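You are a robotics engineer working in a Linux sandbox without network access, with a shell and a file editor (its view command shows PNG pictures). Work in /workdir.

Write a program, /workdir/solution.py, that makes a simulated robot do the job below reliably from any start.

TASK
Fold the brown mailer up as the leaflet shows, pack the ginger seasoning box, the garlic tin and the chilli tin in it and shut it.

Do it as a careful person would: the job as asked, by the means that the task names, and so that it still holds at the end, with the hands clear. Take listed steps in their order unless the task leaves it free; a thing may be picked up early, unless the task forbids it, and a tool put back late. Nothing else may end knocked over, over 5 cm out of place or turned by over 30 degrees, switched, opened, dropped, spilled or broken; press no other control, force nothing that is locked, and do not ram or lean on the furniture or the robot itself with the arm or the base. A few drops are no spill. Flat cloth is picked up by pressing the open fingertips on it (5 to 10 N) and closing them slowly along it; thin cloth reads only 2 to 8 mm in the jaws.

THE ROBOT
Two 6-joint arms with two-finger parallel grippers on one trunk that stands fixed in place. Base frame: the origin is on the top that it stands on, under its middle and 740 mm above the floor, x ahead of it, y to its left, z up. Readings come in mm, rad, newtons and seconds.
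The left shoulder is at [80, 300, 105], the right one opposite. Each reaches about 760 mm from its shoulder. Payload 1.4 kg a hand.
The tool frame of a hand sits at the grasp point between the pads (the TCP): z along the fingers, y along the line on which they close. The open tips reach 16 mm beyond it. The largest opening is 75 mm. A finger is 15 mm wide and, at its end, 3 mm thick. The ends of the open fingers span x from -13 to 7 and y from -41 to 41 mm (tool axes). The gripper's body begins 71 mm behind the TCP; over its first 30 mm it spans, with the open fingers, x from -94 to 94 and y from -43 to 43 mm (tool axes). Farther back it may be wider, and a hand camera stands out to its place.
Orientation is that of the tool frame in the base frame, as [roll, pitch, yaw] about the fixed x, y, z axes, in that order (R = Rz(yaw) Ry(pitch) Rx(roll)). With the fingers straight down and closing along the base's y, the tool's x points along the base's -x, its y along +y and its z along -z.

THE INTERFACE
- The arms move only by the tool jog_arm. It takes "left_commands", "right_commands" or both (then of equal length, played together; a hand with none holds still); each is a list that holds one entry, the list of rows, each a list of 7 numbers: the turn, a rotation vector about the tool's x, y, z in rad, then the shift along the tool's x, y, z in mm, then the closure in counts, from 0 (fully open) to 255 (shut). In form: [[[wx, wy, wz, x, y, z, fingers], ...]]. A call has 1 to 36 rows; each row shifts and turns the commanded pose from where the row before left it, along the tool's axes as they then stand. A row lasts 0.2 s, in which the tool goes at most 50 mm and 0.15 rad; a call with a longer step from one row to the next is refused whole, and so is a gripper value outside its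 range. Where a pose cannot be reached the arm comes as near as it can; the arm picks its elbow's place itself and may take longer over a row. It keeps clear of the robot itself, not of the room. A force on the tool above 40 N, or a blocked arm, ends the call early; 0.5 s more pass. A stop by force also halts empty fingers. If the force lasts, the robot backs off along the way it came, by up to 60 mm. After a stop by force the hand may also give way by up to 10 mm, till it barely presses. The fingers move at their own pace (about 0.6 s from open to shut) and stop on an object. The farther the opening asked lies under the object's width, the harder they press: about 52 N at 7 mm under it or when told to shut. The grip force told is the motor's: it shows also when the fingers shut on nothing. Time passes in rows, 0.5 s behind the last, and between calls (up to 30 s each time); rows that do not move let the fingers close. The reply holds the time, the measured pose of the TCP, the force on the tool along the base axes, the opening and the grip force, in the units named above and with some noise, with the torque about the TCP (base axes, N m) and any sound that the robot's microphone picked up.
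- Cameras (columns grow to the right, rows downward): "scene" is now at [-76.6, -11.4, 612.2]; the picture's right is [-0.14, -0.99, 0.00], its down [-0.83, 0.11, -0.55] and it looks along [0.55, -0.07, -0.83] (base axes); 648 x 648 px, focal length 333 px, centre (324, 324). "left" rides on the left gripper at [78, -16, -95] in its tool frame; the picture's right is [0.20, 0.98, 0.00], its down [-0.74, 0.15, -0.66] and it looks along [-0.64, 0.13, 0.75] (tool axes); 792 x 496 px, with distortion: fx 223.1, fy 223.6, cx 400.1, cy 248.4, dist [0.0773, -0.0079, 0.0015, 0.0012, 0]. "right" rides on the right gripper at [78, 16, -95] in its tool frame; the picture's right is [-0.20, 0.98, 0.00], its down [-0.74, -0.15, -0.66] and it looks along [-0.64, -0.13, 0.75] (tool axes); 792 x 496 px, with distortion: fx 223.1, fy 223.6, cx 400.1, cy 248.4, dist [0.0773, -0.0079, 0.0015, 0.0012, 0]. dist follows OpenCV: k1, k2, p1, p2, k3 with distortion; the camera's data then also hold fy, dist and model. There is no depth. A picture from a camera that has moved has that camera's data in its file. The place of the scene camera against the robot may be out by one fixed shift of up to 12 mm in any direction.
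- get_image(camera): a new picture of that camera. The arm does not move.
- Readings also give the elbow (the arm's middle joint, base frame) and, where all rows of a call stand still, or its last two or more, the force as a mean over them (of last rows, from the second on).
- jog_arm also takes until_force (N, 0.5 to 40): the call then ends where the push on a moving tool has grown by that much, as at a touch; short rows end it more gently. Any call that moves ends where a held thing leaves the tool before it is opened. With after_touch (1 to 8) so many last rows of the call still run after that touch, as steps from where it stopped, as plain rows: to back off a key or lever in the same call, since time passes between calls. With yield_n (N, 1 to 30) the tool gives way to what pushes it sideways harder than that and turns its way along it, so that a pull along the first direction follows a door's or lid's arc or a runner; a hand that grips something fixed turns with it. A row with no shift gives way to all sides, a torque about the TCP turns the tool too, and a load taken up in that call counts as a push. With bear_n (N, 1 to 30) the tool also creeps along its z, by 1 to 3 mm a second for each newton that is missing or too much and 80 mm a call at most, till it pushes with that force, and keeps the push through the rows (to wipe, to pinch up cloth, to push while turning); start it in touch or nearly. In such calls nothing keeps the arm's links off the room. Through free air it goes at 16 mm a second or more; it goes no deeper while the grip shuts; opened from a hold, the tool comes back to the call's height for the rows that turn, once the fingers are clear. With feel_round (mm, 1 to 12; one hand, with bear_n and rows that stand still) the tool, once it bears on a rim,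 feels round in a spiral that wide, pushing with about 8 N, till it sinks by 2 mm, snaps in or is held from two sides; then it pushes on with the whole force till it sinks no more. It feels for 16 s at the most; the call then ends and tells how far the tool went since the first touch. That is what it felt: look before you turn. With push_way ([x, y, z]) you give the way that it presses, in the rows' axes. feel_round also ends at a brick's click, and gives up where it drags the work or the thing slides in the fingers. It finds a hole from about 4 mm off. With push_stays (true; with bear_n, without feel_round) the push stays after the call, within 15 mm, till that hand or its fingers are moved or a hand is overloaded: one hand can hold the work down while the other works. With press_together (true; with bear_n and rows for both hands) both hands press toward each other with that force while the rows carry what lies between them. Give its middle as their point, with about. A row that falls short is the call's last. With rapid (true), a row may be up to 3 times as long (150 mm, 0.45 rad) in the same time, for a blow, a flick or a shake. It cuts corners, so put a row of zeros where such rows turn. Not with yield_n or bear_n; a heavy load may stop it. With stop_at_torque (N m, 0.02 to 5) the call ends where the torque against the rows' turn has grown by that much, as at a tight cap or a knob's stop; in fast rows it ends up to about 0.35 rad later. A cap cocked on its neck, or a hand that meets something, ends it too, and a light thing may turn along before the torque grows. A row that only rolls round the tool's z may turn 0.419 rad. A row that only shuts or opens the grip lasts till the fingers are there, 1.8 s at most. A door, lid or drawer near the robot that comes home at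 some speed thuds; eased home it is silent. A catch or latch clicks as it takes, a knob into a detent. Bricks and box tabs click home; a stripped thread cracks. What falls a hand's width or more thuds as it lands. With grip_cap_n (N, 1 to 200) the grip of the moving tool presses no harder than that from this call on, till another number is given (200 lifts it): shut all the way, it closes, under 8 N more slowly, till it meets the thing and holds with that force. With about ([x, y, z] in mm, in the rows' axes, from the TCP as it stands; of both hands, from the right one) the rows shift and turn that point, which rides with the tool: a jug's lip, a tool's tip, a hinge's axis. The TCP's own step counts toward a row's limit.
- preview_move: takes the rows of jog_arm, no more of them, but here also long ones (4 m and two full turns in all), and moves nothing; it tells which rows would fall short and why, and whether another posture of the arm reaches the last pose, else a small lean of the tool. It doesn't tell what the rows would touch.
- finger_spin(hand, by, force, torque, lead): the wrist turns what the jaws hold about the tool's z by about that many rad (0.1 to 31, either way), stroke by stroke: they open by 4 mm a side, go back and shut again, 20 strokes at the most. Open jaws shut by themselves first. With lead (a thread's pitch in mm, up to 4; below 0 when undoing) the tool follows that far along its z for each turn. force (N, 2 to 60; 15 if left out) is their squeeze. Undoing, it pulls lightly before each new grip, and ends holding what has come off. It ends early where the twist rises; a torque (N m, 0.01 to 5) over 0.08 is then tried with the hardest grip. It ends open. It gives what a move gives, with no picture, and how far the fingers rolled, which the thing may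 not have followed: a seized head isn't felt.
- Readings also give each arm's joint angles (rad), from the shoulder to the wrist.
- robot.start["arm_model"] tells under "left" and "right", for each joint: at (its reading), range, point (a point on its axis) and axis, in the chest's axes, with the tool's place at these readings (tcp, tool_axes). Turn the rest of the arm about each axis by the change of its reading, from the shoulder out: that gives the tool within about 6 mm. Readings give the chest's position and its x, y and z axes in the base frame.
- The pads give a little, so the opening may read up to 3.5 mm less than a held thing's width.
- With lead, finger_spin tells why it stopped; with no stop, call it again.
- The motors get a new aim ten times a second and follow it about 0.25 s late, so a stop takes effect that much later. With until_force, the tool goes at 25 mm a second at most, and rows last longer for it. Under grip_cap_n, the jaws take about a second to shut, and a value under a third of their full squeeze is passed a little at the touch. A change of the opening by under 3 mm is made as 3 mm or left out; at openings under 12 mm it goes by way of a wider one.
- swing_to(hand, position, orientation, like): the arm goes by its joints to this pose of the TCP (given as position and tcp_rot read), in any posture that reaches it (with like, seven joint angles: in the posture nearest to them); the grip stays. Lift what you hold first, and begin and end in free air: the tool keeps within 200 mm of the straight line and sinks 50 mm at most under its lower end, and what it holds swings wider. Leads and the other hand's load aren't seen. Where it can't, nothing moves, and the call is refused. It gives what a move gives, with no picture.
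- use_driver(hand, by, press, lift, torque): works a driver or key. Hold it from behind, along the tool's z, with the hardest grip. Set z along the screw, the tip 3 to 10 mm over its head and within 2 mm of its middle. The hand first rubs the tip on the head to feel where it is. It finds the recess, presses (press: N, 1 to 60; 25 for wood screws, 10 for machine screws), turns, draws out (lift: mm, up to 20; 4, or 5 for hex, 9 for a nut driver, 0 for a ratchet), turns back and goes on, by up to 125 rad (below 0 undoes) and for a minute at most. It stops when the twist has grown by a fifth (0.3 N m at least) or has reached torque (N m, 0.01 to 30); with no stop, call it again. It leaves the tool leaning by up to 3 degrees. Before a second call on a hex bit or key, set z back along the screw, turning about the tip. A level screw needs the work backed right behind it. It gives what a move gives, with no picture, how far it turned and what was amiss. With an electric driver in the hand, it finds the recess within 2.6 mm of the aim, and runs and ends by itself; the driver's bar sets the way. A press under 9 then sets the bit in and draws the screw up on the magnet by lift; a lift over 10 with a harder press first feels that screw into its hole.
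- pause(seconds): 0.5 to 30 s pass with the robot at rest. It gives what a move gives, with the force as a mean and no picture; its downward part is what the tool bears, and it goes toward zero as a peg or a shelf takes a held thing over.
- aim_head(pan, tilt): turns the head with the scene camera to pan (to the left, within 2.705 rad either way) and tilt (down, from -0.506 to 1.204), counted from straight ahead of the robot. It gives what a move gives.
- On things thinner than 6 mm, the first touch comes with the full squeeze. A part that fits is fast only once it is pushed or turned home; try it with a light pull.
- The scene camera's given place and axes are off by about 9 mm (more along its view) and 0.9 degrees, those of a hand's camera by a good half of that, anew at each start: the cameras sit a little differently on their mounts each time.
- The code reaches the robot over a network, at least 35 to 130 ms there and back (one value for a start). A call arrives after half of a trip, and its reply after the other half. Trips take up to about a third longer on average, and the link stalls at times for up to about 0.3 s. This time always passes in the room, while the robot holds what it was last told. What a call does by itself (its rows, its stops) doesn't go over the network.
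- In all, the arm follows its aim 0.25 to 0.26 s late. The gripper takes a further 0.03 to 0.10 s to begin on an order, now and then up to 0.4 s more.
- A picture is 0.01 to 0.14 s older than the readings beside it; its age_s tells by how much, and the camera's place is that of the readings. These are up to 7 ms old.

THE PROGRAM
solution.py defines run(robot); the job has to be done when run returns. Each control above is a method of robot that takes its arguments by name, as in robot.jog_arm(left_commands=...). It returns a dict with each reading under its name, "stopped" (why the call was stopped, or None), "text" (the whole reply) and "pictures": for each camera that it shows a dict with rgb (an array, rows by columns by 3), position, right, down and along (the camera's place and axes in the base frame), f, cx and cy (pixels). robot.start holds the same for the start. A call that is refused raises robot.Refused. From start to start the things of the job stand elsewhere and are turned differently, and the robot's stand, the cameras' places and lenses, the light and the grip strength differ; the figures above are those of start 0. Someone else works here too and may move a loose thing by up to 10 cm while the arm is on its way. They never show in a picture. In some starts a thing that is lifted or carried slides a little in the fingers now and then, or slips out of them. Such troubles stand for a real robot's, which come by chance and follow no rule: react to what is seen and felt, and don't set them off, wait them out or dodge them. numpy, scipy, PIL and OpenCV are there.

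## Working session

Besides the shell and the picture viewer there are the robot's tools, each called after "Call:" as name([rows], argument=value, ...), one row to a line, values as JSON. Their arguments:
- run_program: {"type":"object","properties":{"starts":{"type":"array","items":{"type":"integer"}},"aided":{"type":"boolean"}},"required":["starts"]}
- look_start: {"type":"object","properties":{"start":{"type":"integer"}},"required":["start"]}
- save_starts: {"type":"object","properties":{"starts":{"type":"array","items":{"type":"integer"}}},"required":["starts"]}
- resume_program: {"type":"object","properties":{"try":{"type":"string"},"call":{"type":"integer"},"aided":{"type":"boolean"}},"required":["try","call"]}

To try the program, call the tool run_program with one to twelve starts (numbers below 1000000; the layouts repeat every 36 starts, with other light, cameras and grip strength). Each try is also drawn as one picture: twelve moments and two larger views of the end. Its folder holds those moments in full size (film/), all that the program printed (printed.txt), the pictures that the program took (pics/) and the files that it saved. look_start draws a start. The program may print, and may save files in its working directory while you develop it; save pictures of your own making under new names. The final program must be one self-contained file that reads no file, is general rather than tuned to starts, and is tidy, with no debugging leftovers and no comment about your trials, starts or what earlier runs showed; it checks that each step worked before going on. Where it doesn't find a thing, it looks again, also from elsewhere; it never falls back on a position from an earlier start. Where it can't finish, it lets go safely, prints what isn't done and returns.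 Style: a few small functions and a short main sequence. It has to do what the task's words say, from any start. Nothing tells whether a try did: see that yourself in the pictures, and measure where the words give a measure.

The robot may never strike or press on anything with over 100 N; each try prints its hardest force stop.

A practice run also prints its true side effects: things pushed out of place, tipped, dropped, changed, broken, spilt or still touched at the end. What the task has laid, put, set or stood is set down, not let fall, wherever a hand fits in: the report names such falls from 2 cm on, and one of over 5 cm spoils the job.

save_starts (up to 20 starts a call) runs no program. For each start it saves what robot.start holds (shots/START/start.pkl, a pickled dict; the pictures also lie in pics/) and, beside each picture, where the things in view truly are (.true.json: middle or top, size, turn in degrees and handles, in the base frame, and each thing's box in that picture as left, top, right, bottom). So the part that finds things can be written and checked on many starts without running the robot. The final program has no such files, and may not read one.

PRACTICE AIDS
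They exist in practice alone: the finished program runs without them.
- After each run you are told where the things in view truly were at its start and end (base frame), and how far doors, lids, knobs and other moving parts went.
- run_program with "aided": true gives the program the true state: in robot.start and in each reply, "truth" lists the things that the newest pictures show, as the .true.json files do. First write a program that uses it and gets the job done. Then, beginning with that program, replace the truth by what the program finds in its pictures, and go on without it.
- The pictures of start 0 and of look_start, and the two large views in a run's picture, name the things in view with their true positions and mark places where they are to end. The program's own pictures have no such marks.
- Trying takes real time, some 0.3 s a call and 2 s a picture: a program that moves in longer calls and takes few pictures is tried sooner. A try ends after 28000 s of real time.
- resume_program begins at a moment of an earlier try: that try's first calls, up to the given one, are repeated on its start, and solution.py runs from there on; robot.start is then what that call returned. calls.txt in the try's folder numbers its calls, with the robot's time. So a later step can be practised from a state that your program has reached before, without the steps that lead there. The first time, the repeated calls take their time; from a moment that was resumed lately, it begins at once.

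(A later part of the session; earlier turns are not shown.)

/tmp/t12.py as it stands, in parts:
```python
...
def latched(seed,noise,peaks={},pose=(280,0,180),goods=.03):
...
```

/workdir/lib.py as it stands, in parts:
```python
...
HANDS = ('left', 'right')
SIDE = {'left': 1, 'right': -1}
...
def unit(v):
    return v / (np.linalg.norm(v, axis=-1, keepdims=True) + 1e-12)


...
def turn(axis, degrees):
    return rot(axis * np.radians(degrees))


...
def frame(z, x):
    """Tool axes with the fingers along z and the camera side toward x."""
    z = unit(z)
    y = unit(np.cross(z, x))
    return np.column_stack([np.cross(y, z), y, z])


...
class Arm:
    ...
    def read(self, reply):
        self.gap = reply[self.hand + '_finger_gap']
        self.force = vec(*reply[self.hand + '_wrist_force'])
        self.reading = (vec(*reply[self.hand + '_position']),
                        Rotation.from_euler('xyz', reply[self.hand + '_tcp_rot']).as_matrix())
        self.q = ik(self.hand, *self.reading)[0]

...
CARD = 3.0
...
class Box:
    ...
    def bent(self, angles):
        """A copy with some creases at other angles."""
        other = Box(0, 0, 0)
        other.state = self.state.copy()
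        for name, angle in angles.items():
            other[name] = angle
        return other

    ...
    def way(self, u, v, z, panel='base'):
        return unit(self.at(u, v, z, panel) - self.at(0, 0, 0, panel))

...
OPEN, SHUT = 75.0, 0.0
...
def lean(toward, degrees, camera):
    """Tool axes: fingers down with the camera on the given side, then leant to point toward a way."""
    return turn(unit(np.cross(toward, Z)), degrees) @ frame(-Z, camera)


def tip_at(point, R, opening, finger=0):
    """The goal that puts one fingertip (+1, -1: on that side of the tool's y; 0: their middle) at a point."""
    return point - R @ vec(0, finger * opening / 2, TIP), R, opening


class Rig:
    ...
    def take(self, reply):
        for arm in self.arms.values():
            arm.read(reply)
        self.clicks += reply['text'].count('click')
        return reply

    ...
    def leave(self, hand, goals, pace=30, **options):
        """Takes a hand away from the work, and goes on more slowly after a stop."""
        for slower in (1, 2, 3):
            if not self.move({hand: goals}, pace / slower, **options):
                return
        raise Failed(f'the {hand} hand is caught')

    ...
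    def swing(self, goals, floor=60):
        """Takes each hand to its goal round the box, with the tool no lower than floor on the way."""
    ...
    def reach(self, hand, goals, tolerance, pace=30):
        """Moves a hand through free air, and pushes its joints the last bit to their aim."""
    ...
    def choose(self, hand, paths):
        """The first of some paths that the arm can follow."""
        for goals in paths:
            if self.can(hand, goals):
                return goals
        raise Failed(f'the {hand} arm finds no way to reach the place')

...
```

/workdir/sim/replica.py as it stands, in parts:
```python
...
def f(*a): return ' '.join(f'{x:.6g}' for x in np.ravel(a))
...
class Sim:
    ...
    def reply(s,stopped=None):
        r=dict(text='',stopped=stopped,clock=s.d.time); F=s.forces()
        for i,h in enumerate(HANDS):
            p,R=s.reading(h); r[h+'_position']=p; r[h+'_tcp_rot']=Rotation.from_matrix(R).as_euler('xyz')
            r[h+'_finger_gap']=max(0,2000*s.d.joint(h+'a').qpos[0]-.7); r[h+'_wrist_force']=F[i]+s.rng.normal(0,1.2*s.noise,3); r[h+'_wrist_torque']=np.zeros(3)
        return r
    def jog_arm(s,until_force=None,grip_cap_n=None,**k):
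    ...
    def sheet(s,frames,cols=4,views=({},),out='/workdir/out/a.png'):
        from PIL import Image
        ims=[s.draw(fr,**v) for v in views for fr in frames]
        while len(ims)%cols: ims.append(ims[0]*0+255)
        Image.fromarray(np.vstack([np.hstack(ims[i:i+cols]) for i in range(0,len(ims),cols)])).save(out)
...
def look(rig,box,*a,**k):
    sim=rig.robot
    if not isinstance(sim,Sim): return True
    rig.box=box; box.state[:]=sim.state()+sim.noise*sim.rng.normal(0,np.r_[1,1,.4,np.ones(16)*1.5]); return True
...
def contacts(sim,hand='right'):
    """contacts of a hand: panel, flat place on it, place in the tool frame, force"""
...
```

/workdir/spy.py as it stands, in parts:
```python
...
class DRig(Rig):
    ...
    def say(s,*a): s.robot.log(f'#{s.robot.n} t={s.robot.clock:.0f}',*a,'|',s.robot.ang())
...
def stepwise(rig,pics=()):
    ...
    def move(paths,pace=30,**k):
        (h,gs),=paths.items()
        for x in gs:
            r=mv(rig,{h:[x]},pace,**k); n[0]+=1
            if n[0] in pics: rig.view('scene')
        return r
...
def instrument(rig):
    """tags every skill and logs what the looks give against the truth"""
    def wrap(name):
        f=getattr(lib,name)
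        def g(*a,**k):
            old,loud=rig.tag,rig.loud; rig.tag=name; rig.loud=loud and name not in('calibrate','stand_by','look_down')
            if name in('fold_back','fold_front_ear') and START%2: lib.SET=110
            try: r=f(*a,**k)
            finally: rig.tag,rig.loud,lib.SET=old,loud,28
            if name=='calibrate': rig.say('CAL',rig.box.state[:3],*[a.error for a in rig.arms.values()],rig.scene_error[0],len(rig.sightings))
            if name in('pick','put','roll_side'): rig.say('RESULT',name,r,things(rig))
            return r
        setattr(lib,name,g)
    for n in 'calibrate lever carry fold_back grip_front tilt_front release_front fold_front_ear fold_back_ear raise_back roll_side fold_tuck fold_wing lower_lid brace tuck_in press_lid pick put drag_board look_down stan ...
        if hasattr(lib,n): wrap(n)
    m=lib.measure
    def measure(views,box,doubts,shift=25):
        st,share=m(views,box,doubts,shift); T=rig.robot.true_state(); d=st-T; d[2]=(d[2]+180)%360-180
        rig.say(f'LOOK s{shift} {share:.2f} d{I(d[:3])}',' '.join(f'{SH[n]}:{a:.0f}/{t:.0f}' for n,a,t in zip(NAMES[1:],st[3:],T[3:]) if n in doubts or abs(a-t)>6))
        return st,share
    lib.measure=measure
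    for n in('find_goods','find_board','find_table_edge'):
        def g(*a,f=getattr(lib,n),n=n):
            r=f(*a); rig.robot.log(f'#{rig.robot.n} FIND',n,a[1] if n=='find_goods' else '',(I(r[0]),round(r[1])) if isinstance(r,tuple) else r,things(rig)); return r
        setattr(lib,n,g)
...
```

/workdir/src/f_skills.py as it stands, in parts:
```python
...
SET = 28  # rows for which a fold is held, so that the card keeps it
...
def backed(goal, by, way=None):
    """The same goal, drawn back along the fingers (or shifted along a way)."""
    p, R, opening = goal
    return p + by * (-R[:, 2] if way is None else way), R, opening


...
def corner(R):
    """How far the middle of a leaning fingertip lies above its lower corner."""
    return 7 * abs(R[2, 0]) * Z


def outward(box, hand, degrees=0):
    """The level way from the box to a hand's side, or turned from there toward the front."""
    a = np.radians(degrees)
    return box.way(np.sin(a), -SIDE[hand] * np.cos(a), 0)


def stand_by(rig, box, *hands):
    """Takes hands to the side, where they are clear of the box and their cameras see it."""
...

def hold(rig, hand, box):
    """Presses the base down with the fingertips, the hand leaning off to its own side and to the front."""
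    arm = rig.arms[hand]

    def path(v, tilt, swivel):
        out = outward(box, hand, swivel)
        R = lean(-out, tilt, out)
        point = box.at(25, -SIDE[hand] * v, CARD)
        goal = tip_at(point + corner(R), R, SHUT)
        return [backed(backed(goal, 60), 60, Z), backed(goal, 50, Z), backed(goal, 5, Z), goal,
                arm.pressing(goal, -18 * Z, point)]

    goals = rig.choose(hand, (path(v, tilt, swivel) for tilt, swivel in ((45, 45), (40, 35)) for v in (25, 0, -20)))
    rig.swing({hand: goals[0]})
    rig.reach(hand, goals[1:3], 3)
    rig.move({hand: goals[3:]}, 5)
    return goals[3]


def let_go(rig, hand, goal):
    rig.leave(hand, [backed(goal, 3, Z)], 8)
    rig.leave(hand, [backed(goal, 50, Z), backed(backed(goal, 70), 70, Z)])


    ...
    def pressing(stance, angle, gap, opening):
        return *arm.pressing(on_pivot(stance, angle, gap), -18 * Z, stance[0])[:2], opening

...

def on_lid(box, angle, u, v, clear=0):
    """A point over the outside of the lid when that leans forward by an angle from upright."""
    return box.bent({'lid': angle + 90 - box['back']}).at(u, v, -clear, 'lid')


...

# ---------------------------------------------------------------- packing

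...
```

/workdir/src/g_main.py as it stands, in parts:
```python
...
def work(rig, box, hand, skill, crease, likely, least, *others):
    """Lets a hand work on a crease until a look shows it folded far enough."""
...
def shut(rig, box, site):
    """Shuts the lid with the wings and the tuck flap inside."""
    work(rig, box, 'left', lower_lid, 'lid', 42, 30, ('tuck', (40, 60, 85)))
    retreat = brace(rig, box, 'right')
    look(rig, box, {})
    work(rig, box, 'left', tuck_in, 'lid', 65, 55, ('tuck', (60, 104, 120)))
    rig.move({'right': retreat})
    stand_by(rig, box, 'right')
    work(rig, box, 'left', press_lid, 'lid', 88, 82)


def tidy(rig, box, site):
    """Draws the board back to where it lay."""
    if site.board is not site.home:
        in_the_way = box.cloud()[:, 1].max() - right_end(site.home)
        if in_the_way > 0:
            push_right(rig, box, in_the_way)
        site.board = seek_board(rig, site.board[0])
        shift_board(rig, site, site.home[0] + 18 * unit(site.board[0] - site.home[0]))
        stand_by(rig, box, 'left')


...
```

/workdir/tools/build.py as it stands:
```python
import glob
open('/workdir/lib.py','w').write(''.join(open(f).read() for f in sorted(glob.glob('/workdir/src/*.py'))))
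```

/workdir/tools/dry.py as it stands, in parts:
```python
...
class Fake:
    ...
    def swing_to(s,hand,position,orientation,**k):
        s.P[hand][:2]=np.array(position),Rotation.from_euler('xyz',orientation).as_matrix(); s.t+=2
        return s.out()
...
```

```bash
cd /workdir && ls runs | tail -30; grep -v TEXT runs/047_start20/log.txt | cut -c1-260 | head -60; echo ----; grep -v TEXT runs/048_start56/log.txt | sed -n '/MARK shut/,$p' | cut -c1-260
```

```text
041_start20
042_start20
043_start20
044_start20
045_start20
046_start36
046_start39
046_start42
046_start43
046_start50
046_start52
046_start56
046_start57
046_start59
046_start60
046_start68
046_start69
047_start20
048_start36
048_start39
048_start42
048_start43
048_start52
048_start53
048_start56
048_start57
048_start59
048_start60
048_start63
048_start69
#409 t=841 0.9103448275862069 | T(276,17,2)183 fr?90 ba?91 li?-4 tu?60 fe+=90 be+=90 ou+=90 to+=87 in+=92 wi+=94 fe-?90 be-=90 ou-=90 to-=89 in-=90 wi-=96
#412 lower_lid L(311,16,214) e(0,-2,-1) F(-2,2,-2) g0  | T(276,17,2)183 fr=90 ba=91 li=-4 tu=60 fe+?90 be+?90 ou+?90 to+=87 in+?92 wi+=94 fe-?90 be-=90 ou-=90 to-=89 in-=90 wi-=96
#413 lower_lid L(310,16,194) e(-1,-1,-1) F(0,-1,1) g0  | T(276,17,2)183 fr=90 ba=91 li=-4 tu=70 fe+?90 be+?90 ou+?90 to+=87 in+?92 wi+=94 fe-?90 be-=90 ou-=90 to-=89 in-=90 wi-=96
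#415 lower_lid L(291,15,186) e(1,-1,0) F(1,-1,0) g0  | T(276,17,2)183 fr=90 ba=91 li=4 tu=74 fe+?90 be+?90 ou+?90 to+=87 in+?92 wi+=94 fe-?90 be-=90 ou-=90 to-=89 in-=90 wi-=96
#417 lower_lid L(272,14,176) e(2,-1,0) F(2,0,2) g0  | T(276,17,2)183 fr=90 ba=91 li=12 tu=79 fe+?90 be+?90 ou+?90 to+=87 in+=92 wi+=94 fe-?90 be-?90 ou-=90 to-=89 in-=90 wi-=96
#419 lower_lid L(254,12,164) e(1,-2,0) F(2,-1,2) g0  | T(276,17,2)183 fr=90 ba=91 li=14 tu=89 fe+?90 be+?90 ou+?90 to+=87 in+=92 wi+=94 fe-?90 be-?90 ou-=90 to-=89 in-=90 wi-=96
#421 lower_lid L(237,12,149) e(0,-1,-1) F(2,-1,0) g0  | T(276,17,2)183 fr=90 ba=91 tu=71 fe+=90 be+?90 ou+?90 to+=87 in+?92 wi+=94 fe-?90 be-?90 ou-=90 to-=89 in-=90 wi-=96
#423 lower_lid L(225,12,132) e(-1,0,-1) F(1,-1,0) g0  | T(276,17,2)183 fr=90 ba=91 tu=71 fe+=90 be+?90 ou+?90 to+=87 in+?92 wi+=94 fe-?90 be-?90 ou-=90 to-=89 in-=90 wi-=96
#425 lower_lid L(215,12,114) e(-1,0,0) F(1,-1,2) g0  | T(276,17,2)183 fr=90 ba?91 tu=71 fe+=90 be+?90 ou+?90 to+=87 in+=92 wi+=94 fe-?90 be-?90 ou-=90 to-=89 in-=90 wi-=96
#427 lower_lid L(209,11,94) e(-1,0,0) F(1,-2,0) g0  | T(276,17,2)183 fr=90 ba=91 tu=71 fe+=90 be+?90 ou+?90 to+=87 in+=92 wi+=94 fe-?90 be-?90 ou-=90 to-=89 in-=90 wi-=96
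#429 lower_lid L(206,11,73) e(-1,-1,-1) F(0,0,1) g0  | T(276,17,2)183 fr=90 ba=91 tu=71 fe+=90 be+?90 ou+=90 to+=87 in+=92 wi+?94 fe-?90 be-?90 ou-=90 to-=89 in-=90 wi-=96
#431 lower_lid L(216,9,111) e(1,-3,-1) F(-1,1,-1) g0  | T(276,17,2)183 fr=90 ba=91 tu=71 fe+=90 be+?90 ou+?90 to+=87 in+=92 wi+=94 fe-?90 be-?90 ou-=90 to-=89 in-=90 wi-=96
#433 lower_lid L(235,10,145) e(2,-3,0) F(-2,1,-1) g0  | T(276,17,2)183 fr=90 ba=91 tu=71 fe+=90 be+?90 ou+?90 to+=87 in+=92 wi+=94 fe-?90 be-?90 ou-=90 to-=89 in-=90 wi-=96
#435 lower_lid L(239,9,198) e(3,-4,0) F(-2,1,-2) g0  | T(276,17,2)183 fr=90 ba=91 tu=71 fe+=90 be+?90 ou+?90 to+=87 in+=92 wi+=94 fe-?90 be-?90 ou-?90 to-=89 in-=90 wi-=96
#441 t=915 LOOK s25 0.85 d(2,0,0) li:1/-0 tu:69/71 | T(276,17,2)183 fr?90 ba?91 tu?71 fe+=90 be+=90 ou+=90 to+=87 in+=92 wi+=94 fe-?90 be-=90 ou-=90 to-=89 in-=90 wi-=96
#445 lower_lid L(299,17,208) e(-1,0,0) F(-1,2,-2) g0  | T(276,17,2)183 fr=90 ba=91 tu=71 fe+?90 be+?90 ou+?90 to+=87 in+?92 wi+=94 fe-?90 be-=90 ou-=90 to-=89 in-=90 wi-=96
#446 lower_lid L(298,17,188) e(-1,0,-1) F(1,-2,2) g0  | T(276,17,2)183 fr=90 ba=91 tu=76 fe+?90 be+?90 ou+?90 to+=87 in+?92 wi+=94 fe-?90 be-=90 ou-=90 to-=89 in-=90 wi-=96
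#448 lower_lid L(280,16,178) e(0,-1,0) F(1,0,2) g0  | T(276,17,2)183 fr=90 ba=91 li=8 tu=81 fe+?90 be+?90 ou+?90 to+=87 in+?92 wi+=94 fe-?90 be-=90 ou-=90 to-=89 in-=90 wi-=96
#450 lower_lid L(266,15,167) e(2,-1,0) F(2,0,3) g0  | T(276,17,2)183 fr=90 ba=91 li=15 tu=87 fe+?90 be+?90 ou+?90 to+=87 in+?92 wi+=94 fe-?90 be-=90 ou-=90 to-=89 in-=90 wi-=96
#452 lower_lid L(251,14,156) e(1,-2,1) F(1,0,2) g0  | T(276,17,2)183 fr=90 ba=91 li=15 tu=96 fe+?90 be+?90 ou+?90 to+=87 in+=92 wi+=94 fe-?90 be-?90 ou-=90 to-=89 in-=90 wi-=96
#454 lower_lid L(236,14,140) e(-1,-1,0) F(2,-1,1) g0  | T(276,17,2)183 fr=90 ba=91 tu=71 fe+=90 be+?90 ou+?90 to+=87 in+?92 wi+=94 fe-?90 be-?90 ou-=90 to-=89 in-=90 wi-=96
#456 lower_lid L(226,14,124) e(-1,0,-1) F(2,0,0) g0  | T(276,17,2)183 fr=90 ba=91 tu=71 fe+=90 be+?90 ou+?90 to+=87 in+?92 wi+=94 fe-?90 be-?90 ou-=90 to-=89 in-=90 wi-=96
#458 lower_lid L(217,14,107) e(-2,0,-1) F(1,0,0) g0  | T(276,17,2)183 fr=90 ba=91 tu=71 fe+=90 be+?90 ou+?90 to+=87 in+?92 wi+=94 fe-?90 be-?90 ou-=90 to-=89 in-=90 wi-=96
#460 lower_lid L(213,14,89) e(-1,0,-1) F(1,-1,0) g0  | T(276,17,2)183 fr=90 ba=91 tu=71 fe+=90 be+?90 ou+?90 to+=87 in+?92 wi+=94 fe-?90 be-?90 ou-=90 to-=89 in-=90 wi-=96
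#462 lower_lid L(210,13,69) e(-1,-1,-1) F(-1,2,0) g0  | T(276,17,2)183 fr=90 ba=91 tu?71 fe+=90 be+?90 ou+=90 to+=87 in+=92 wi+?94 fe-?90 be-?90 ou-=90 to-=89 in-=90 wi-=96
#464 lower_lid L(221,11,109) e(2,-3,1) F(-1,1,-2) g0  | T(276,17,2)183 fr=90 ba?91 tu=71 fe+=90 be+?90 ou+?90 to+=87 in+=92 wi+=94 fe-?90 be-?90 ou-=90 to-=89 in-=90 wi-=96
#466 lower_lid L(238,11,140) e(1,-4,0) F(0,1,-2) g0  | T(276,17,2)183 fr=90 ba=91 tu=71 fe+=90 be+?90 ou+?90 to+=87 in+?92 wi+=94 fe-?90 be-?90 ou-=90 to-=89 in-=90 wi-=96
#468 lower_lid L(241,11,194) e(2,-4,0) F(-1,2,-2) g0  | T(276,17,2)183 fr=90 ba=91 tu=71 fe+=90 be+?90 ou+?90 to+=87 in+?92 wi+=94 fe-?90 be-?90 ou-=90 to-=89 in-=90 wi-=96
#475 t=990 LOOK s25 0.82 d(2,0,-1) li:1/-0 tu:70/71 | T(276,17,2)183 fr?90 ba?91 tu?71 fe+=90 be+=90 ou+=90 to+=87 in+=92 wi+=94 fe-?90 be-=90 ou-=90 to-=89 in-=90 wi-=96
#479 lower_lid L(299,17,208) e(-1,-1,0) F(0,0,1) g0  | T(276,17,2)183 fr=90 ba=91 tu=71 fe+?90 be+?90 ou+?90 to+=87 in+?92 wi+=94 fe-?90 be-=90 ou-=90 to-=89 in-=90 wi-=96
#480 lower_lid L(299,17,188) e(-1,-1,0) F(1,-1,1) g0  | T(276,17,2)183 fr=90 ba=91 tu=76 fe+?90 be+?90 ou+?90 to+=87 in+?92 wi+=94 fe-?90 be-=90 ou-=90 to-=89 in-=90 wi-=96
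#482 lower_lid L(281,16,179) e(0,-1,0) F(2,0,2) g0  | T(276,17,2)183 fr=90 ba=91 li=8 tu=81 fe+?90 be+?90 ou+?90 to+=87 in+?92 wi+=94 fe-?90 be-=90 ou-=90 to-=89 in-=90 wi-=96
#484 lower_lid L(266,14,167) e(2,-2,0) F(1,-1,3) g0  | T(276,17,2)183 fr=90 ba=91 li=15 tu=87 fe+?90 be+?90 ou+?90 to+=87 in+?92 wi+=94 fe-?90 be-=90 ou-=90 to-=89 in-=90 wi-=96
#486 lower_lid L(251,14,155) e(1,-2,1) F(2,0,2) g0  | T(276,17,2)183 fr=90 ba=91 li=16 tu=96 fe+?90 be+?90 ou+?90 to+=87 in+=92 wi+=94 fe-?90 be-?90 ou-=90 to-=89 in-=90 wi-=96
#488 lower_lid L(236,15,139) e(-1,0,-1) F(1,-1,1) g0  | T(276,17,2)183 fr=90 ba=91 tu=71 fe+=90 be+?90 ou+?90 to+=87 in+?92 wi+=94 fe-?90 be-?90 ou-=90 to-=89 in-=90 wi-=96
#490 lower_lid L(226,15,124) e(-1,-1,-1) F(1,-1,0) g0  | T(276,17,2)183 fr=90 ba=91 tu=71 fe+=90 be+?90 ou+?90 to+=87 in+?92 wi+=94 fe-?90 be-?90 ou-=90 to-=89 in-=90 wi-=96
#492 lower_lid L(217,14,107) e(-2,-1,-1) F(1,-1,0) g0  | T(276,17,2)183 fr=90 ba=91 tu=71 fe+=90 be+?90 ou+?90 to+=87 in+?92 wi+=94 fe-?90 be-?90 ou-=90 to-=89 in-=90 wi-=96
#494 lower_lid L(213,15,89) e(-1,0,0) F(1,-1,0) g0  | T(276,17,2)183 fr=90 ba=91 tu=71 fe+=90 be+?90 ou+?90 to+=87 in+?92 wi+=94 fe-?90 be-?90 ou-=90 to-=89 in-=90 wi-=96
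#496 lower_lid L(210,14,69) e(-2,0,-1) F(0,1,0) g0  | T(276,17,2)183 fr=90 ba=91 tu?71 fe+=90 be+?90 ou+?90 to+=87 in+=92 wi+?94 fe-?90 be-=90 ou-=90 to-=89 in-=90 wi-=96
#498 lower_lid L(220,12,106) e(1,-2,-2) F(-1,0,-2) g0  | T(276,17,2)183 fr=90 ba=91 tu=71 fe+=90 be+?90 ou+?90 to+=87 in+?92 wi+=94 fe-?90 be-?90 ou-=90 to-=89 in-=90 wi-=96
#500 lower_lid L(237,15,138) e(0,-1,-1) F(-2,2,-1) g0  | T(276,17,2)183 fr=90 ba=91 tu=71 fe+=90 be+?90 ou+?90 to+=87 in+?92 wi+=94 fe-?90 be-?90 ou-=90 to-=89 in-=90 wi-=96
#502 lower_lid L(241,12,193) e(2,-3,0) F(-2,1,-2) g0  | T(276,17,2)183 fr=90 ba=91 tu=71 fe+?90 be+?90 ou+?90 to+=87 in+=92 wi+=94 fe-?90 be-?90 ou-=90 to-=89 in-=90 wi-=96
#509 t=1064 LOOK s25 0.84 d(2,0,-1) li:1/-0 tu:70/71 | T(276,17,2)183 fr?90 ba?91 tu?71 fe+=90 be+=90 ou+=90 to+=87 in+=92 wi+=94 fe-?90 be-=90 ou-=90 to-=89 in-=90 wi-=96
#509 t=1064 FAILED the lid will not fold | T(276,17,2)183 fr?90 ba?91 tu?71 fe+=90 be+=90 ou+=90 to+=87 in+=92 wi+=94 fe-?90 be-=90 ou-=90 to-=89 in-=90 wi-=96
#509 t=1064 MARK failed | T(276,17,2)183 fr?90 ba?91 tu?71 fe+=90 be+=90 ou+=90 to+=87 in+=92 wi+=94 fe-?90 be-=90 ou-=90 to-=89 in-=90 wi-=96
----
#477 t=782 MARK shut | T(280,11,2)182 fr?90 ba?91 li=2 tu=60 fe+?90 be+?90 ou+=90 to+=88 in+=91 wi+=98 fe-?90 be-?90 ou-=90 to-=87 in-=92 wi-=95
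#481 lower_lid L(301,12,212) e(1,0,-1) F(-2,2,-2) g0  | T(280,11,2)182 fr=90 ba=91 li=2 tu=60 fe+?90 be+?90 ou+?90 to+=88 in+=91 wi+=98 fe-?90 be-?90 ou-=90 to-=87 in-=92 wi-=95
#483 lower_lid L(207,8,73) e(0,0,-2) F(1,1,1) g0  | T(280,11,2)182 fr=90 ba=91 tu=72 fe+?90 be+?90 ou+=90 to+=88 in+=91 wi+?98 fe-?90 be-?90 ou-=90 to-=87 in-=92 wi-=95
#484 lower_lid L(239,8,199) e(2,-1,1) F(-2,1,-2) g0  | T(280,11,2)182 fr=90 ba=91 tu=72 fe+?90 be+?90 ou+?90 to+=88 in+=91 wi+=98 fe-?90 be-?90 ou-=90 to-=87 in-=92 wi-=95
#489 t=802 LOOK s25 0.82 d(0,0,0) li:1/0 tu:71/72 fe+:96/90 wi+:92/98 | T(280,11,2)182 fr?90 ba?91 tu=72 fe+?90 be+?90 ou+=90 to+=88 in+=91 wi+=98 fe-?90 be-?90 ou-=90 to-=87 in-=92 wi-=95
#493 lower_lid L(301,11,208) e(1,0,0) F(1,0,0) g0  | T(280,11,2)182 fr=90 ba=91 tu=72 fe+?90 be+?90 ou+?90 to+=88 in+=91 wi+=98 fe-?90 be-?90 ou-=90 to-=87 in-=92 wi-=95
#495 lower_lid L(214,10,69) e(0,1,-1) F(0,1,1) g0  | T(280,11,2)182 fr=90 ba=91 tu=72 fe+?90 be+?90 ou+=90 to+=88 in+=91 wi+?98 fe-?90 be-?90 ou-=90 to-=87 in-=92 wi-=95
#496 lower_lid L(244,8,192) e(3,-2,0) F(-1,1,-1) g0  | T(280,11,2)182 fr=90 ba=91 tu=72 fe+?90 be+?90 ou+?90 to+=88 in+=91 wi+=98 fe-?90 be-?90 ou-=90 to-=87 in-=92 wi-=95
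#502 t=823 LOOK s25 0.83 d(0,0,0) li:1/0 tu:71/72 fe+:96/90 | T(280,11,2)182 fr?90 ba?91 tu=72 fe+?90 be+?90 ou+=90 to+=88 in+=91 wi+=98 fe-?90 be-?90 ou-=90 to-=87 in-=92 wi-=95
#506 lower_lid L(300,12,207) e(-1,0,-1) F(-2,2,-1) g0  | T(280,11,2)182 fr=90 ba=91 tu=72 fe+?90 be+?90 ou+?90 to+=88 in+=91 wi+=98 fe-?90 be-?90 ou-=90 to-=87 in-=92 wi-=95
#508 lower_lid L(214,9,69) e(0,0,-1) F(0,1,1) g0  | T(280,11,2)182 fr=90 ba=91 tu=72 fe+?90 be+?90 ou+=90 to+=88 in+=91 wi+?98 fe-?90 be-?90 ou-=90 to-=87 in-=92 wi-=95
#509 lower_lid L(242,8,193) e(1,-1,1) F(-2,2,-2) g0  | T(280,11,2)182 fr=90 ba=91 tu=72 fe+?90 be+?90 ou+?90 to+=88 in+=91 wi+=98 fe-?90 be-?90 ou-=90 to-=87 in-=92 wi-=95
#515 t=844 LOOK s25 0.85 d(0,0,0) li:1/0 tu:71/72 fe+:96/90 be-:83/90 | T(280,11,2)182 fr?90 ba?91 tu=72 fe+?90 be+?90 ou+=90 to+=88 in+=91 wi+=98 fe-?90 be-?90 ou-=90 to-=87 in-=92 wi-=95
#515 t=844 FAILED the lid will not fold | T(280,11,2)182 fr?90 ba?91 tu=72 fe+?90 be+?90 ou+=90 to+=88 in+=91 wi+=98 fe-?90 be-?90 ou-=90 to-=87 in-=92 wi-=95
#515 t=844 MARK failed | T(280,11,2)182 fr?90 ba?91 tu=72 fe+?90 be+?90 ou+=90 to+=88 in+=91 wi+=98 fe-?90 be-?90 ou-=90 to-=87 in-=92 wi-=95
```

```bash
cd /workdir && cat /tmp/t12.py /tmp/t14.py 2>/dev/null; cat tools/v.py
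```

```text
import sys; sys.path.insert(0,'/workdir/sim')
from replica import *
def plastic(s):
    a=s.angles(); s.hi=np.maximum(s.hi,a)
    s.creep+=((.63*a-14.5)-s.creep).clip(0)*.02/1.5
    rest=np.maximum((.51*s.hi-8).clip(0),s.creep)
    for n in NAMES[1:]:
        if n[:3] in('out','top','inn','fro','bac'): rest[NAMES.index(n)-1]=89.5
    s.m.qpos_spring[s.ha]=np.radians(rest)
Sim.plastic=plastic
def latched(seed,noise,peaks={},pose=(280,0,180),goods=.03):
    sim=Sim(seed,noise,edge=385,table=.4)
    for n in NAMES[1:]:
        if n[:3] in('out','top','inn','fro','bac'): j=sim.m.joint(n); j.stiffness[:]*=15; j.damping[:]*=10; sim.d.qpos[j.qposadr[0]]=np.radians(89.5)
    sim.m.body('base').mass[:]+=goods
    sim.d.qpos[sim.m.joint('lid').qposadr[0]]=np.radians(-7)
    for n,a in peaks.items():
        i=NAMES.index(n)-1; sim.creep[i]=a-8; sim.d.qpos[sim.ha[i]]=np.radians(a)
    sim.put(*pose); sim.pause(.5); rig=SRig(sim); box=Box(*pose); look(rig,box)
    return sim,rig,box
def stepwise(rig):
    mv=SRig.move
    def move(paths,pace=30,hold=0,**k):
        (h,gs),=paths.items()
        for i,x in enumerate(gs):
            r=mv(rig,{h:[x]},pace,hold=hold*(i==len(gs)-1),**k); print('    ',contacts(rig.robot,h))
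        return r
    rig.move=move
if __name__=='__main__':
    sim,rig,box=latched(0,0,{'tuck':65}); stand_by(rig,box,*HANDS); h=sys.argv[1]
    grip_front(rig,OTHER[h],box,89); look(rig,box); rig.loud=True; stepwise(rig); n=len(sim.film)
    fold_wing(rig,box,h)
    m=len(sim.film); sim.sheet(np.linspace(n+15,m-50,8).astype(int),views=(dict(az=180,el=80,span=330),))
import sys; sys.path.insert(0,'/tmp')
from t12 import *
seed=int(sys.argv[1]); noise=float(sys.argv[2])
sim,rig,box=latched(seed,noise,{'tuck':58,'wing+':94,'wing-':94})
def step(tag,f,*a):
    sim.tag=tag; f(rig,box,*a); stand_by(rig,box,a[0]); look(rig,box); rig.say(tag)
stand_by(rig,box,*HANDS)
rig.loud=len(sys.argv)>3
if rig.loud: stepwise(rig)
step('lower',lower_lid,'left'); back=brace(rig,box,'right'); look(rig,box); rig.say('braced')
rig.loud=len(sys.argv)>3
if rig.loud: stepwise(rig)
n=len(sim.film); step('tuck',tuck_in,'left'); m=len(sim.film)
rig.loud=False; rig.__dict__.pop('move',0); rig.move({'right':back}); stand_by(rig,box,'right')
step('press',press_lid,'left')
if len(sys.argv)>3: sim.sheet(np.linspace(n+25,m-20,8).astype(int),views=(dict(az=-90,el=5,span=300),))
"""v.py [-c x0 y0 x1 y1] [-k scale] [-n cols] [-o t|b|n overlay] run_start:call ..."""
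import sys,os,glob; sys.path.insert(0,'/workdir'); os.makedirs('/tmp/x',exist_ok=True); os.chdir('/tmp/x')
from spy import *
from PIL import Image
a=sys.argv[1:]; crop=None; k=1; cols=2; ov='n'; ims=[]; gamma=1
while a:
    x=a.pop(0)
    if x=='-c': crop=[int(a.pop(0)) for _ in range(4)]
    elif x=='-k': k=float(a.pop(0))
    elif x=='-n': cols=int(a.pop(0))
    elif x=='-o': ov=a.pop(0)
    elif x=='-g': gamma=float(a.pop(0))
    else:
        r,cs=x.split(':'); n,s=r.split('_'); d=glob.glob(f'/workdir/runs/{int(n):03d}_start{s}')+glob.glob(f'/workdir/runs/{int(n):03d}_start{s}_*')
        for c in cs.split(','):
            v=load_view(f'{d[0]}/v/{int(c):04d}.pkl'); v.rgb=(255*(v.rgb/255)**gamma).astype(np.uint8); st={'n':None,'t':v.truth,'b':v.box.state if v.box else None}[ov]
            if ov=='t' and v.box: st=np.r_[v.box.state[:3],st[3:]]
            im=draw(v,st,k)
            if ov!='n':
                for arm in v.arms.values():
                    p,R=arm.pose()
                    for sg in(1,-1):
                        for xx in(7,-7):
                            m=(v.project(p+R@vec(xx,sg*arm.gap/2,16))+.5)*k-.5
                            if abs(m).max()<3000: cv2.circle(im,tuple(m.round().astype(int).tolist()),2,(0,255,0) if xx>0 else (0,255,255),-1)
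            if crop: im=im[int(crop[1]*k):int(crop[3]*k),int(crop[0]*k):int(crop[2]*k)]
            im=np.ascontiguousarray(im); cv2.putText(im,f'{s}:{c}',(4,16),0,.55,(255,255,0),1); ims.append(im)
H=max(i.shape[0] for i in ims); W=max(i.shape[1] for i in ims); ims=[np.pad(i,((0,H-i.shape[0]),(0,W-i.shape[1]),(0,0))) for i in ims]
while len(ims)%cols: ims.append(ims[0]*0)
Image.fromarray(np.vstack([np.hstack(ims[i:i+cols]) for i in range(0,len(ims),cols)])).save('/workdir/out/a.png')
```

```bash
cd /workdir && cp -r src /tmp/src_ctx13 && python3 - <<'E'
import re
p='sim/replica.py'; s=open(p).read()
s=s.replace("r[h+'_wrist_torque']=np.zeros(3)\n        return r","r[h+'_wrist_torque']=np.zeros(3); r[h+'_joint angles']=[0]*7\n        return r\n    def swing_to(s,**k): return s.reply()")
open(p,'w').write(s)
p='src/f_skills.py'; s=open(p).read()
a=s.index('def on_lid('); b=s.index('# ---------------------------------------------------------------- packing')
s=s[:a]+'''def hold_rim(rig, hand, box):
    """Presses the box down by the top of a side wall, where the lid passes by."""
    def path(tilt, slant):
        out, back = outward(box, hand), box.way(-1, 0, 0)
        return turn(np.cross(-out, Z), tilt) @ lean(back, slant, -back), box.at(0, -SIDE[hand] * 95, 66)

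    return press_down(rig, hand, (path(tilt, slant) for tilt in (32, 40) for slant in (0, 15)), 13)


def lid_at(box, angle, tuck=None):
    """The box with its lid leaning forward by an angle from upright."""
    return box.bent({'lid': angle + 90 - box['back'], 'tuck': box['tuck'] if tuck is None else tuck})


def press_lid(rig, box, hand):
    """The fingertips push the lid forward and down, which takes the wings into the box."""
    arm, out, start = rig.arms[hand], outward(box, hand), box['back'] + box['lid'] - 90

    def path(swivel):
        R = lean(-out, swivel, out)

        def at(angle, clear=0, press=0):
            state = lid_at(box, angle)
            point = state.at(-212, 0, -clear, 'lid') - box.way(1, 0, 0) * 6 * np.cos(np.radians(angle))
            return arm.pressing(tip_at(point + corner(R), R, SHUT), press * state.way(0, 0, 1, 'lid'), point)

        rest = max(start, 50)
        return ([backed(at(start, 20), 40, Z), at(start, 20)] + [at(a, press=1) for a in np.linspace(start, 86, 8)]
                + [at(91, press=4), at((rest + 86) / 2), at(rest, 5), backed(at(rest, 10), 50, Z)])

    goals = rig.choose(hand, map(path, (20, 30, 10)))
    rig.swing({hand: goals[0]}, 215)
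    rig.move({hand: goals[1:11]}, 10, hold=SET)
    rig.leave(hand, goals[11:], 15)


def tuck_in(rig, box, hand):
    """Astride the lid's edge, one fingertip turns the tuck flap in while the other takes the lid down."""
    arm, out, forward = rig.arms[hand], outward(box, hand), box.way(1, 0, 0)
    start = box['back'] + box['lid'] - 90

    def path(swivel):
        def between(rear, front, push=0, press=0):
            R = frame(unit(np.cross(front - rear, box.way(0, -1, 0))) - out * np.tan(np.radians(swivel)), out)
            goal = tip_at((rear + front) / 2 + corner(R), R, np.linalg.norm(front - rear))
            return arm.pressing(goal, -push * forward - press * Z, rear)

        def astride(angle, tuck, rear, push=0, clear=0):
            state = lid_at(box, angle, tuck)
            return between(state.at(rear - 230, 0, -clear, 'lid'), state.at(-266, 0, -clear, 'tuck'), push, push / 2)

        def on_top(angle, rear, press=0, clear=0):
            point = lid_at(box, angle).at(rear - 230, 0, -clear, 'lid')
            return between(point, point + 70 * forward, 0, press)

        first = astride(start, box['tuck'], 25, clear=6)
        return [backed(first, 45, Z), first, astride(48, 85, 30, 0.5), astride(48, 102, 34, 1.2),
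                astride(50, 119, 36, 2), astride(60, 119, 40, 2), astride(69, 114, 44, 2), on_top(72, 44, 1),
                on_top(78, 30, 2), on_top(85, 20, 3), on_top(91, 18, 8), on_top(88, 18), on_top(88, 18, clear=70)]

    goals = rig.choose(hand, map(path, (20, 30, 10)))
    rig.swing({hand: goals[0]}, 180)
    rig.reach(hand, goals[1:2], 1.5)
    rig.move({hand: goals[2:11]}, 8, hold=2 * SET)
    rig.leave(hand, goals[11:], 12)


'''+s[b:]
a=s.index('def hold(rig'); b=s.index('def let_go(')
s=s[:a]+'''def press_down(rig, hand, stances, force):
    """Presses with the fingertips in the first of some stances (tool axes, point) that the arm can take."""
    def path(R, point):
        goal = tip_at(point + corner(R), R, SHUT)
        return [backed(backed(goal, 60), 60, Z), backed(goal, 50, Z), backed(goal, 5, Z), goal,
                rig.arms[hand].pressing(goal, -force * Z, point)]

    goals = rig.choose(hand, (path(*stance) for stance in stances))
    rig.swing({hand: goals[0]})
    rig.reach(hand, goals[1:3], 2)
    rig.move({hand: goals[3:]}, 5)
    return goals[3]


def hold(rig, hand, box):
    """Presses the base down, the hand leaning off to its own side and to the front."""
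    def stance(v, tilt, swivel):
        out = outward(box, hand, swivel)
        return lean(-out, tilt, out), box.at(25, -SIDE[hand] * v, CARD)

    return press_down(rig, hand, (stance(v, *angles) for angles in ((45, 45), (40, 35)) for v in (25, 0, -20)), 18)


'''+s[b:]
open(p,'w').write(s)
p='src/g_main.py'; s=open(p).read()
a=s.index("    work(rig, box, 'left', lower_lid"); b=s.index('def tidy(')
s=s[:a]+'''    holder = hold_rim(rig, 'right', box)
    look(rig, box, {})
    work(rig, box, 'left', press_lid, 'lid', 48, 30)
    work(rig, box, 'left', tuck_in, 'lid', 88, 82, ('tuck', (55, 90, 100)))
    let_go(rig, 'right', holder)
    stand_by(rig, box, 'right')


'''+s[b:]
open(p,'w').write(s)
p='spy.py'; s=open(p).read()
s=s.replace('lower_lid brace tuck_in','hold_rim tuck_in'); open(p,'w').write(s)
E
python3 tools/build.py; cat > /tmp/t14.py <<'E'
import sys; sys.path.insert(0,'/tmp')
from t12 import *
seed=int(sys.argv[1]); noise=float(sys.argv[2]); loud=len(sys.argv)>4
sim,rig,box=latched(seed,noise,{'tuck':70,'wing+':96,'wing-':96},goods=.1)
j=sim.m.joint('lid'); j.stiffness[:]*=float(sys.argv[3]); sim.m.dof_frictionloss[j.dofadr[0]]*=float(sys.argv[3])
def step(tag,f,*a):
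    sim.tag=tag; f(rig,box,*a); stand_by(rig,box,a[0]); look(rig,box); rig.say(tag)
stand_by(rig,box,*HANDS)
holder=hold_rim(rig,'right',box); look(rig,box); rig.say('held',contacts(sim))
step('press',press_lid,'left')
rig.loud=loud
if loud: stepwise(rig)
n=len(sim.film); step('tuck',tuck_in,'left'); m=len(sim.film)
if loud: sim.sheet(np.linspace(n+25,m-85,8).astype(int),views=(dict(az=90,el=5,span=300),))
E
python3 /tmp/t14.py 0 0 1 v | sed 's/fr=.*li=/li=/; s/fe+=[^w]*//; s/fe-=[^w]*//' | cut -c1-200
```

```text
48 held top+/tipa:(-2,163)t(-2,-2,16)N16 | (280,0,180) li=-6 tu=70 wi+=96 wi-=96 
155 press | (278,-5,181) li=87 tu=45 wi+=98 wi-=96 
169 tuck L(220,-6,110) e(0,0,0) F(0,0,0) g62  | (278,-5,181) li=87 tu=44 wi+=98 wi-=96 
176 tuck L(220,-6,65) e(0,0,0) F(0,0,0) g62  | (278,-5,181) li=87 tu=44 wi+=99 wi-=96 
     
193 tuck L(251,-5,120) e(0,0,0) F(0,0,0) g50  | (277,-6,181) li=87 tu=44 wi+=99 wi-=96 
     
201 tuck L(258,-5,115) e(0,0,0) F(0,0,0) g46  | (277,-6,181) li=87 tu=44 wi+=99 wi-=96 
     
211 tuck L(264,-5,110) e(0,0,0) F(0,0,0) g38  | (277,-6,181) li=87 tu=43 wi+=99 wi-=96 
     
218 tuck L(258,-4,95) e(0,0,0) F(0,0,0) g40  | (277,-6,181) li=87 tu=43 wi+=99 wi-=96 
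     
224 tuck L(255,-5,83) e(0,-1,2) F(-2,0,3) g46  | (277,-6,181) li=87 tu=42 wi+=99 wi-=96 
     lid/tipb:(-220,-5)t(4,-26,16)N3
248 tuck L(235,-5,88) e(0,0,0) F(0,0,0) g69  | (277,-6,181) li=87 tu=42 wi+=99 wi-=96 
     
254 tuck L(219,-4,83) e(0,0,0) F(0,0,0) g69  | (276,-6,181) li=87 tu=42 wi+=100 wi-=96 
     
259 tuck L(207,-3,74) e(0,0,0) F(0,0,0) g69  | (277,-7,181) li=87 tu=42 wi+=100 wi-=96 
     
323 tuck L(198,-12,68) e(-2,-13,8) F(-4,1,21) g69  | (271,-12,180) li=87 tu=36 wi+=100 wi-=95 
     lid/tipa:(-211,-5)t(4,38,16)N21
328 tuck L(207,-10,73) e(1,-4,1) F(0,0,0) g69  | (272,-10,180) li=87 tu=41 wi+=101 wi-=95 
     
337 tuck L(209,-6,141) e(0,0,0) F(0,0,0) g69  | (272,-10,180) li=87 tu=41 wi+=101 wi-=95 
     
350 tuck L(242,263,154) e(0,0,0) F(0,0,0) g0  | (272,-10,180) li=87 tu=41 wi+=102 wi-=95 
350 tuck | (272,-10,180) li=87 tu=41 wi+=102 wi-=95 
```

```bash
cd /workdir && python3 - <<'E'
p='src/f_skills.py'; s=open(p).read()
s=s.replace('''        rest = max(start, 50)
        return ([backed(at(start, 20), 40, Z), at(start, 20)] + [at(a, press=1) for a in np.linspace(start, 86, 8)]
                + [at(91, press=4), at((rest + 86) / 2), at(rest, 5), backed(at(rest, 10), 50, Z)])''','''        return ([backed(at(start, 20), 40, Z), at(start, 20)] + [at(a, press=1) for a in np.linspace(start, 77, 9)]
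                + [at(60), at(42, 5), backed(at(42, 10), 50, Z)])''')
open(p,'w').write(s)
E
python3 tools/build.py; f() { sed 's/fr=.*li=/li=/; s/fe+=[^w]*//; s/fe-=[^w]*//' | grep -v '^ *$' | cut -c1-200; }; python3 /tmp/t14.py 0 0 1 v | f; for a in "1 1 1" "2 1 2.5" "3 1 2.5" "4 1 1"; do python3 /tmp/t14.py $a | f; done
```

```text
48 held top+/tipa:(-2,163)t(-2,-2,16)N16 | (280,0,180) li=-6 tu=70 wi+=96 wi-=96 
147 press | (275,-3,183) li=39 tu=67 wi+=95 wi-=95 
160 tuck L(256,-4,191) e(0,0,0) F(0,0,0) g59  | (274,-4,184) li=38 tu=67 wi+=95 wi-=95 
167 tuck L(256,-4,146) e(0,0,0) F(0,0,0) g59  | (274,-4,184) li=38 tu=67 wi+=95 wi-=95 
183 tuck L(246,-5,121) e(-3,-1,0) F(-1,1,1) g50  | (274,-4,184) li=49 tu=82 wi+=95 wi-=95 
     tuck/tipb:(-266,-4)t(4,-25,16)N2
191 tuck L(252,-6,117) e(-4,-3,1) F(-2,-1,1) g46  | (275,-4,184) li=51 tu=96 wi+=95 wi-=95 
     tuck/tipb:(-264,-3)t(4,-23,16)N3
201 tuck L(256,-7,111) e(-5,-4,0) F(-3,-1,2) g39  | (275,-4,184) li=56 tu=109 wi+=95 wi-=95 
     tuck/tipb:(-261,-3)t(4,-20,16)N4
208 tuck L(251,-7,96) e(-5,-5,0) F(-3,-1,1) g41  | (276,-4,184) li=65 tu=109 wi+=95 wi-=95 
     tuck/tipb:(-261,-2)t(4,-21,16)N3
214 tuck L(248,-8,83) e(-4,-5,0) F(-3,-1,1) g46  | (276,-5,184) li=73 tu=107 wi+=96 wi-=95 
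     tuck/tipb:(-262,-2)t(4,-23,16)N3
238 tuck L(237,-7,91) e(3,-3,3) F(1,1,1) g69  | (276,-5,184) li=69 tu=101 wi+=97 wi-=95 
     lid/tipa:(-186,-4)t(4,35,16)N2
244 tuck L(230,-9,88) e(13,-6,5) F(2,-1,3) g69  | (273,-7,185) li=70 tu=102 wi+=100 wi-=95 
     lid/tipa:(-188,-4)t(4,35,16)N4
250 tuck L(222,-11,81) e(17,-9,7) F(3,-1,4) g70  | (270,-8,186) li=76 tu=100 wi+=108 wi-=95 
     lid/tipa:(-190,-4)t(4,35,16)N5
315 tuck L(216,-18,74) e(19,-23,15) F(0,1,16) g69  | (270,-18,184) li=81 tu=97 wi+=118 wi-=95 
     lid/tipa:(-194,-7)t(4,35,16)N15
320 tuck L(214,-15,78) e(9,-7,5) F(1,-1,2) g69  | (270,-17,184) li=81 tu=98 wi+=117 wi-=95 
     lid/tipa:(-197,-9)t(4,35,16)N2
329 tuck L(209,-6,142) e(1,0,0) F(0,0,0) g69  | (272,-16,183) li=80 tu=98 wi+=115 wi-=95 
343 tuck L(242,265,154) e(0,0,0) F(0,0,0) g0  | (274,-16,183) li=80 tu=98 wi+=114 wi-=95 
343 tuck | (274,-16,183) li=80 tu=98 wi+=114 wi-=95 
48 held top+/tipa:(4,163)t(4,-2,16)N17 | (280,0,180) li=-5 tu=70 wi+=96 wi-=96 
147 press | (275,-3,186) li=39 tu=67 wi+=95 wi-=95 
322 tuck | (275,-16,183) li=82 tu=97 wi+=118 wi-=95 
51 held top+/tipa:(6,165)t(4,-2,16)N16 | (280,0,180) li=-6 tu=70 wi+=96 wi-=96 
151 press | (275,-1,182) li=37 tu=66 wi+=95 wi-=95 
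328 tuck | (272,-16,184) li=38 tu=69 wi+=98 wi-=95 
50 held top+/tipa:(3,165)t(4,-2,16)N13 | (280,0,180) li=-6 tu=70 wi+=96 wi-=96 
149 press | (278,0,181) li=38 tu=67 wi+=96 wi-=96 
323 tuck | (271,-10,184) li=83 tu=63 wi+=116 wi-=95 
49 held top+/tipa:(-2,162)t(-2,-2,16)N18 | (280,0,180) li=-6 tu=70 wi+=96 wi-=96 
148 press | (277,-4,183) li=41 tu=67 wi+=95 wi-=95 
317 tuck | (273,-16,184) li=82 tu=97 wi+=118 wi-=95 
```

```bash
cd /workdir && sed -i "s/print('    ',contacts(rig.robot,h))/print('    ',contacts(rig.robot,'left'),'||',contacts(rig.robot,'right'))/" /tmp/t12.py; f() { sed 's/fr=.*li=/li=/; s/fe+=[^w]*//; s/fe-=[^w]*//' | grep -v '^ *$' | cut -c1-200; }; python3 /tmp/t14.py 0 0 1 v | f | sed -n 12,26p
```

```text
208 tuck L(251,-7,96) e(-5,-5,0) F(-3,-1,1) g41  | (276,-4,184) li=65 tu=109 wi+=95 wi-=95 
     tuck/tipb:(-261,-2)t(4,-21,16)N3 || top+/tipa:(-5,168)t(-4,-2,14)N1 inner+/tipa:(1,168)t(3,-2,16)N13
214 tuck L(248,-8,83) e(-4,-5,0) F(-3,-1,1) g46  | (276,-5,184) li=73 tu=107 wi+=96 wi-=95 
     tuck/tipb:(-262,-2)t(4,-23,16)N3 || top+/tipa:(-5,168)t(-4,-2,14)N1 inner+/tipa:(1,168)t(3,-2,16)N13
238 tuck L(237,-7,91) e(3,-3,3) F(1,1,1) g69  | (276,-5,184) li=69 tu=101 wi+=97 wi-=95 
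     lid/tipa:(-186,-4)t(4,35,16)N2 || inner+/tipa:(-4,168)t(-3,-2,15)N8 wing+/tipb:(-175,108)t(4,2,16)N1 top+/tipb:(-6,168)t(-5,-2,13)N3
244 tuck L(230,-9,88) e(13,-6,5) F(2,-1,3) g69  | (273,-7,185) li=70 tu=102 wi+=100 wi-=95 
     lid/tipa:(-188,-4)t(4,35,16)N4 || inner+/tipa:(-5,168)t(-4,-2,14)N6 wing+/tipb:(-174,106)t(4,2,16)N1 top+/tipb:(-7,168)t(-5,-2,12)N4
250 tuck L(222,-11,81) e(17,-9,7) F(3,-1,4) g70  | (270,-8,186) li=76 tu=100 wi+=108 wi-=95 
     lid/tipa:(-190,-4)t(4,35,16)N5 || inner+/tipa:(-6,168)t(-5,-2,13)N4 wing+/tipb:(-175,101)t(4,2,16)N3 top+/tipb:(-8,168)t(-6,-2,11)N8
315 tuck L(216,-18,74) e(19,-23,15) F(0,1,16) g69  | (270,-18,184) li=81 tu=97 wi+=118 wi-=95 
     lid/tipa:(-194,-7)t(4,35,16)N15 || wing+/tipa:(-164,87)t(-9,3,7)N65 top+/tipa:(-11,168)t(-9,-3,8)N3 inner+/tipa:(-10,168)t(-7,-2,10)N52 wing+/tipb:(-163,87)t(-10,3,7)N6 top+/tipb:(-11,168)t(-9,-3
320 tuck L(214,-15,78) e(9,-7,5) F(1,-1,2) g69  | (270,-17,184) li=81 tu=98 wi+=117 wi-=95 
     lid/tipa:(-197,-9)t(4,35,16)N2 || wing+/tipa:(-164,87)t(-9,3,7)N44 inner+/tipa:(-9,168)t(-7,-2,10)N35 wing+/tipb:(-170,98)t(-2,3,16)N1 top+/tipb:(-11,168)t(-8,-3,8)N6 inner+/tipb:(-9,168)t(-7,-2,
329 tuck L(209,-6,142) e(1,0,0) F(0,0,0) g69  | (272,-16,183) li=80 tu=98 wi+=115 wi-=95 
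```

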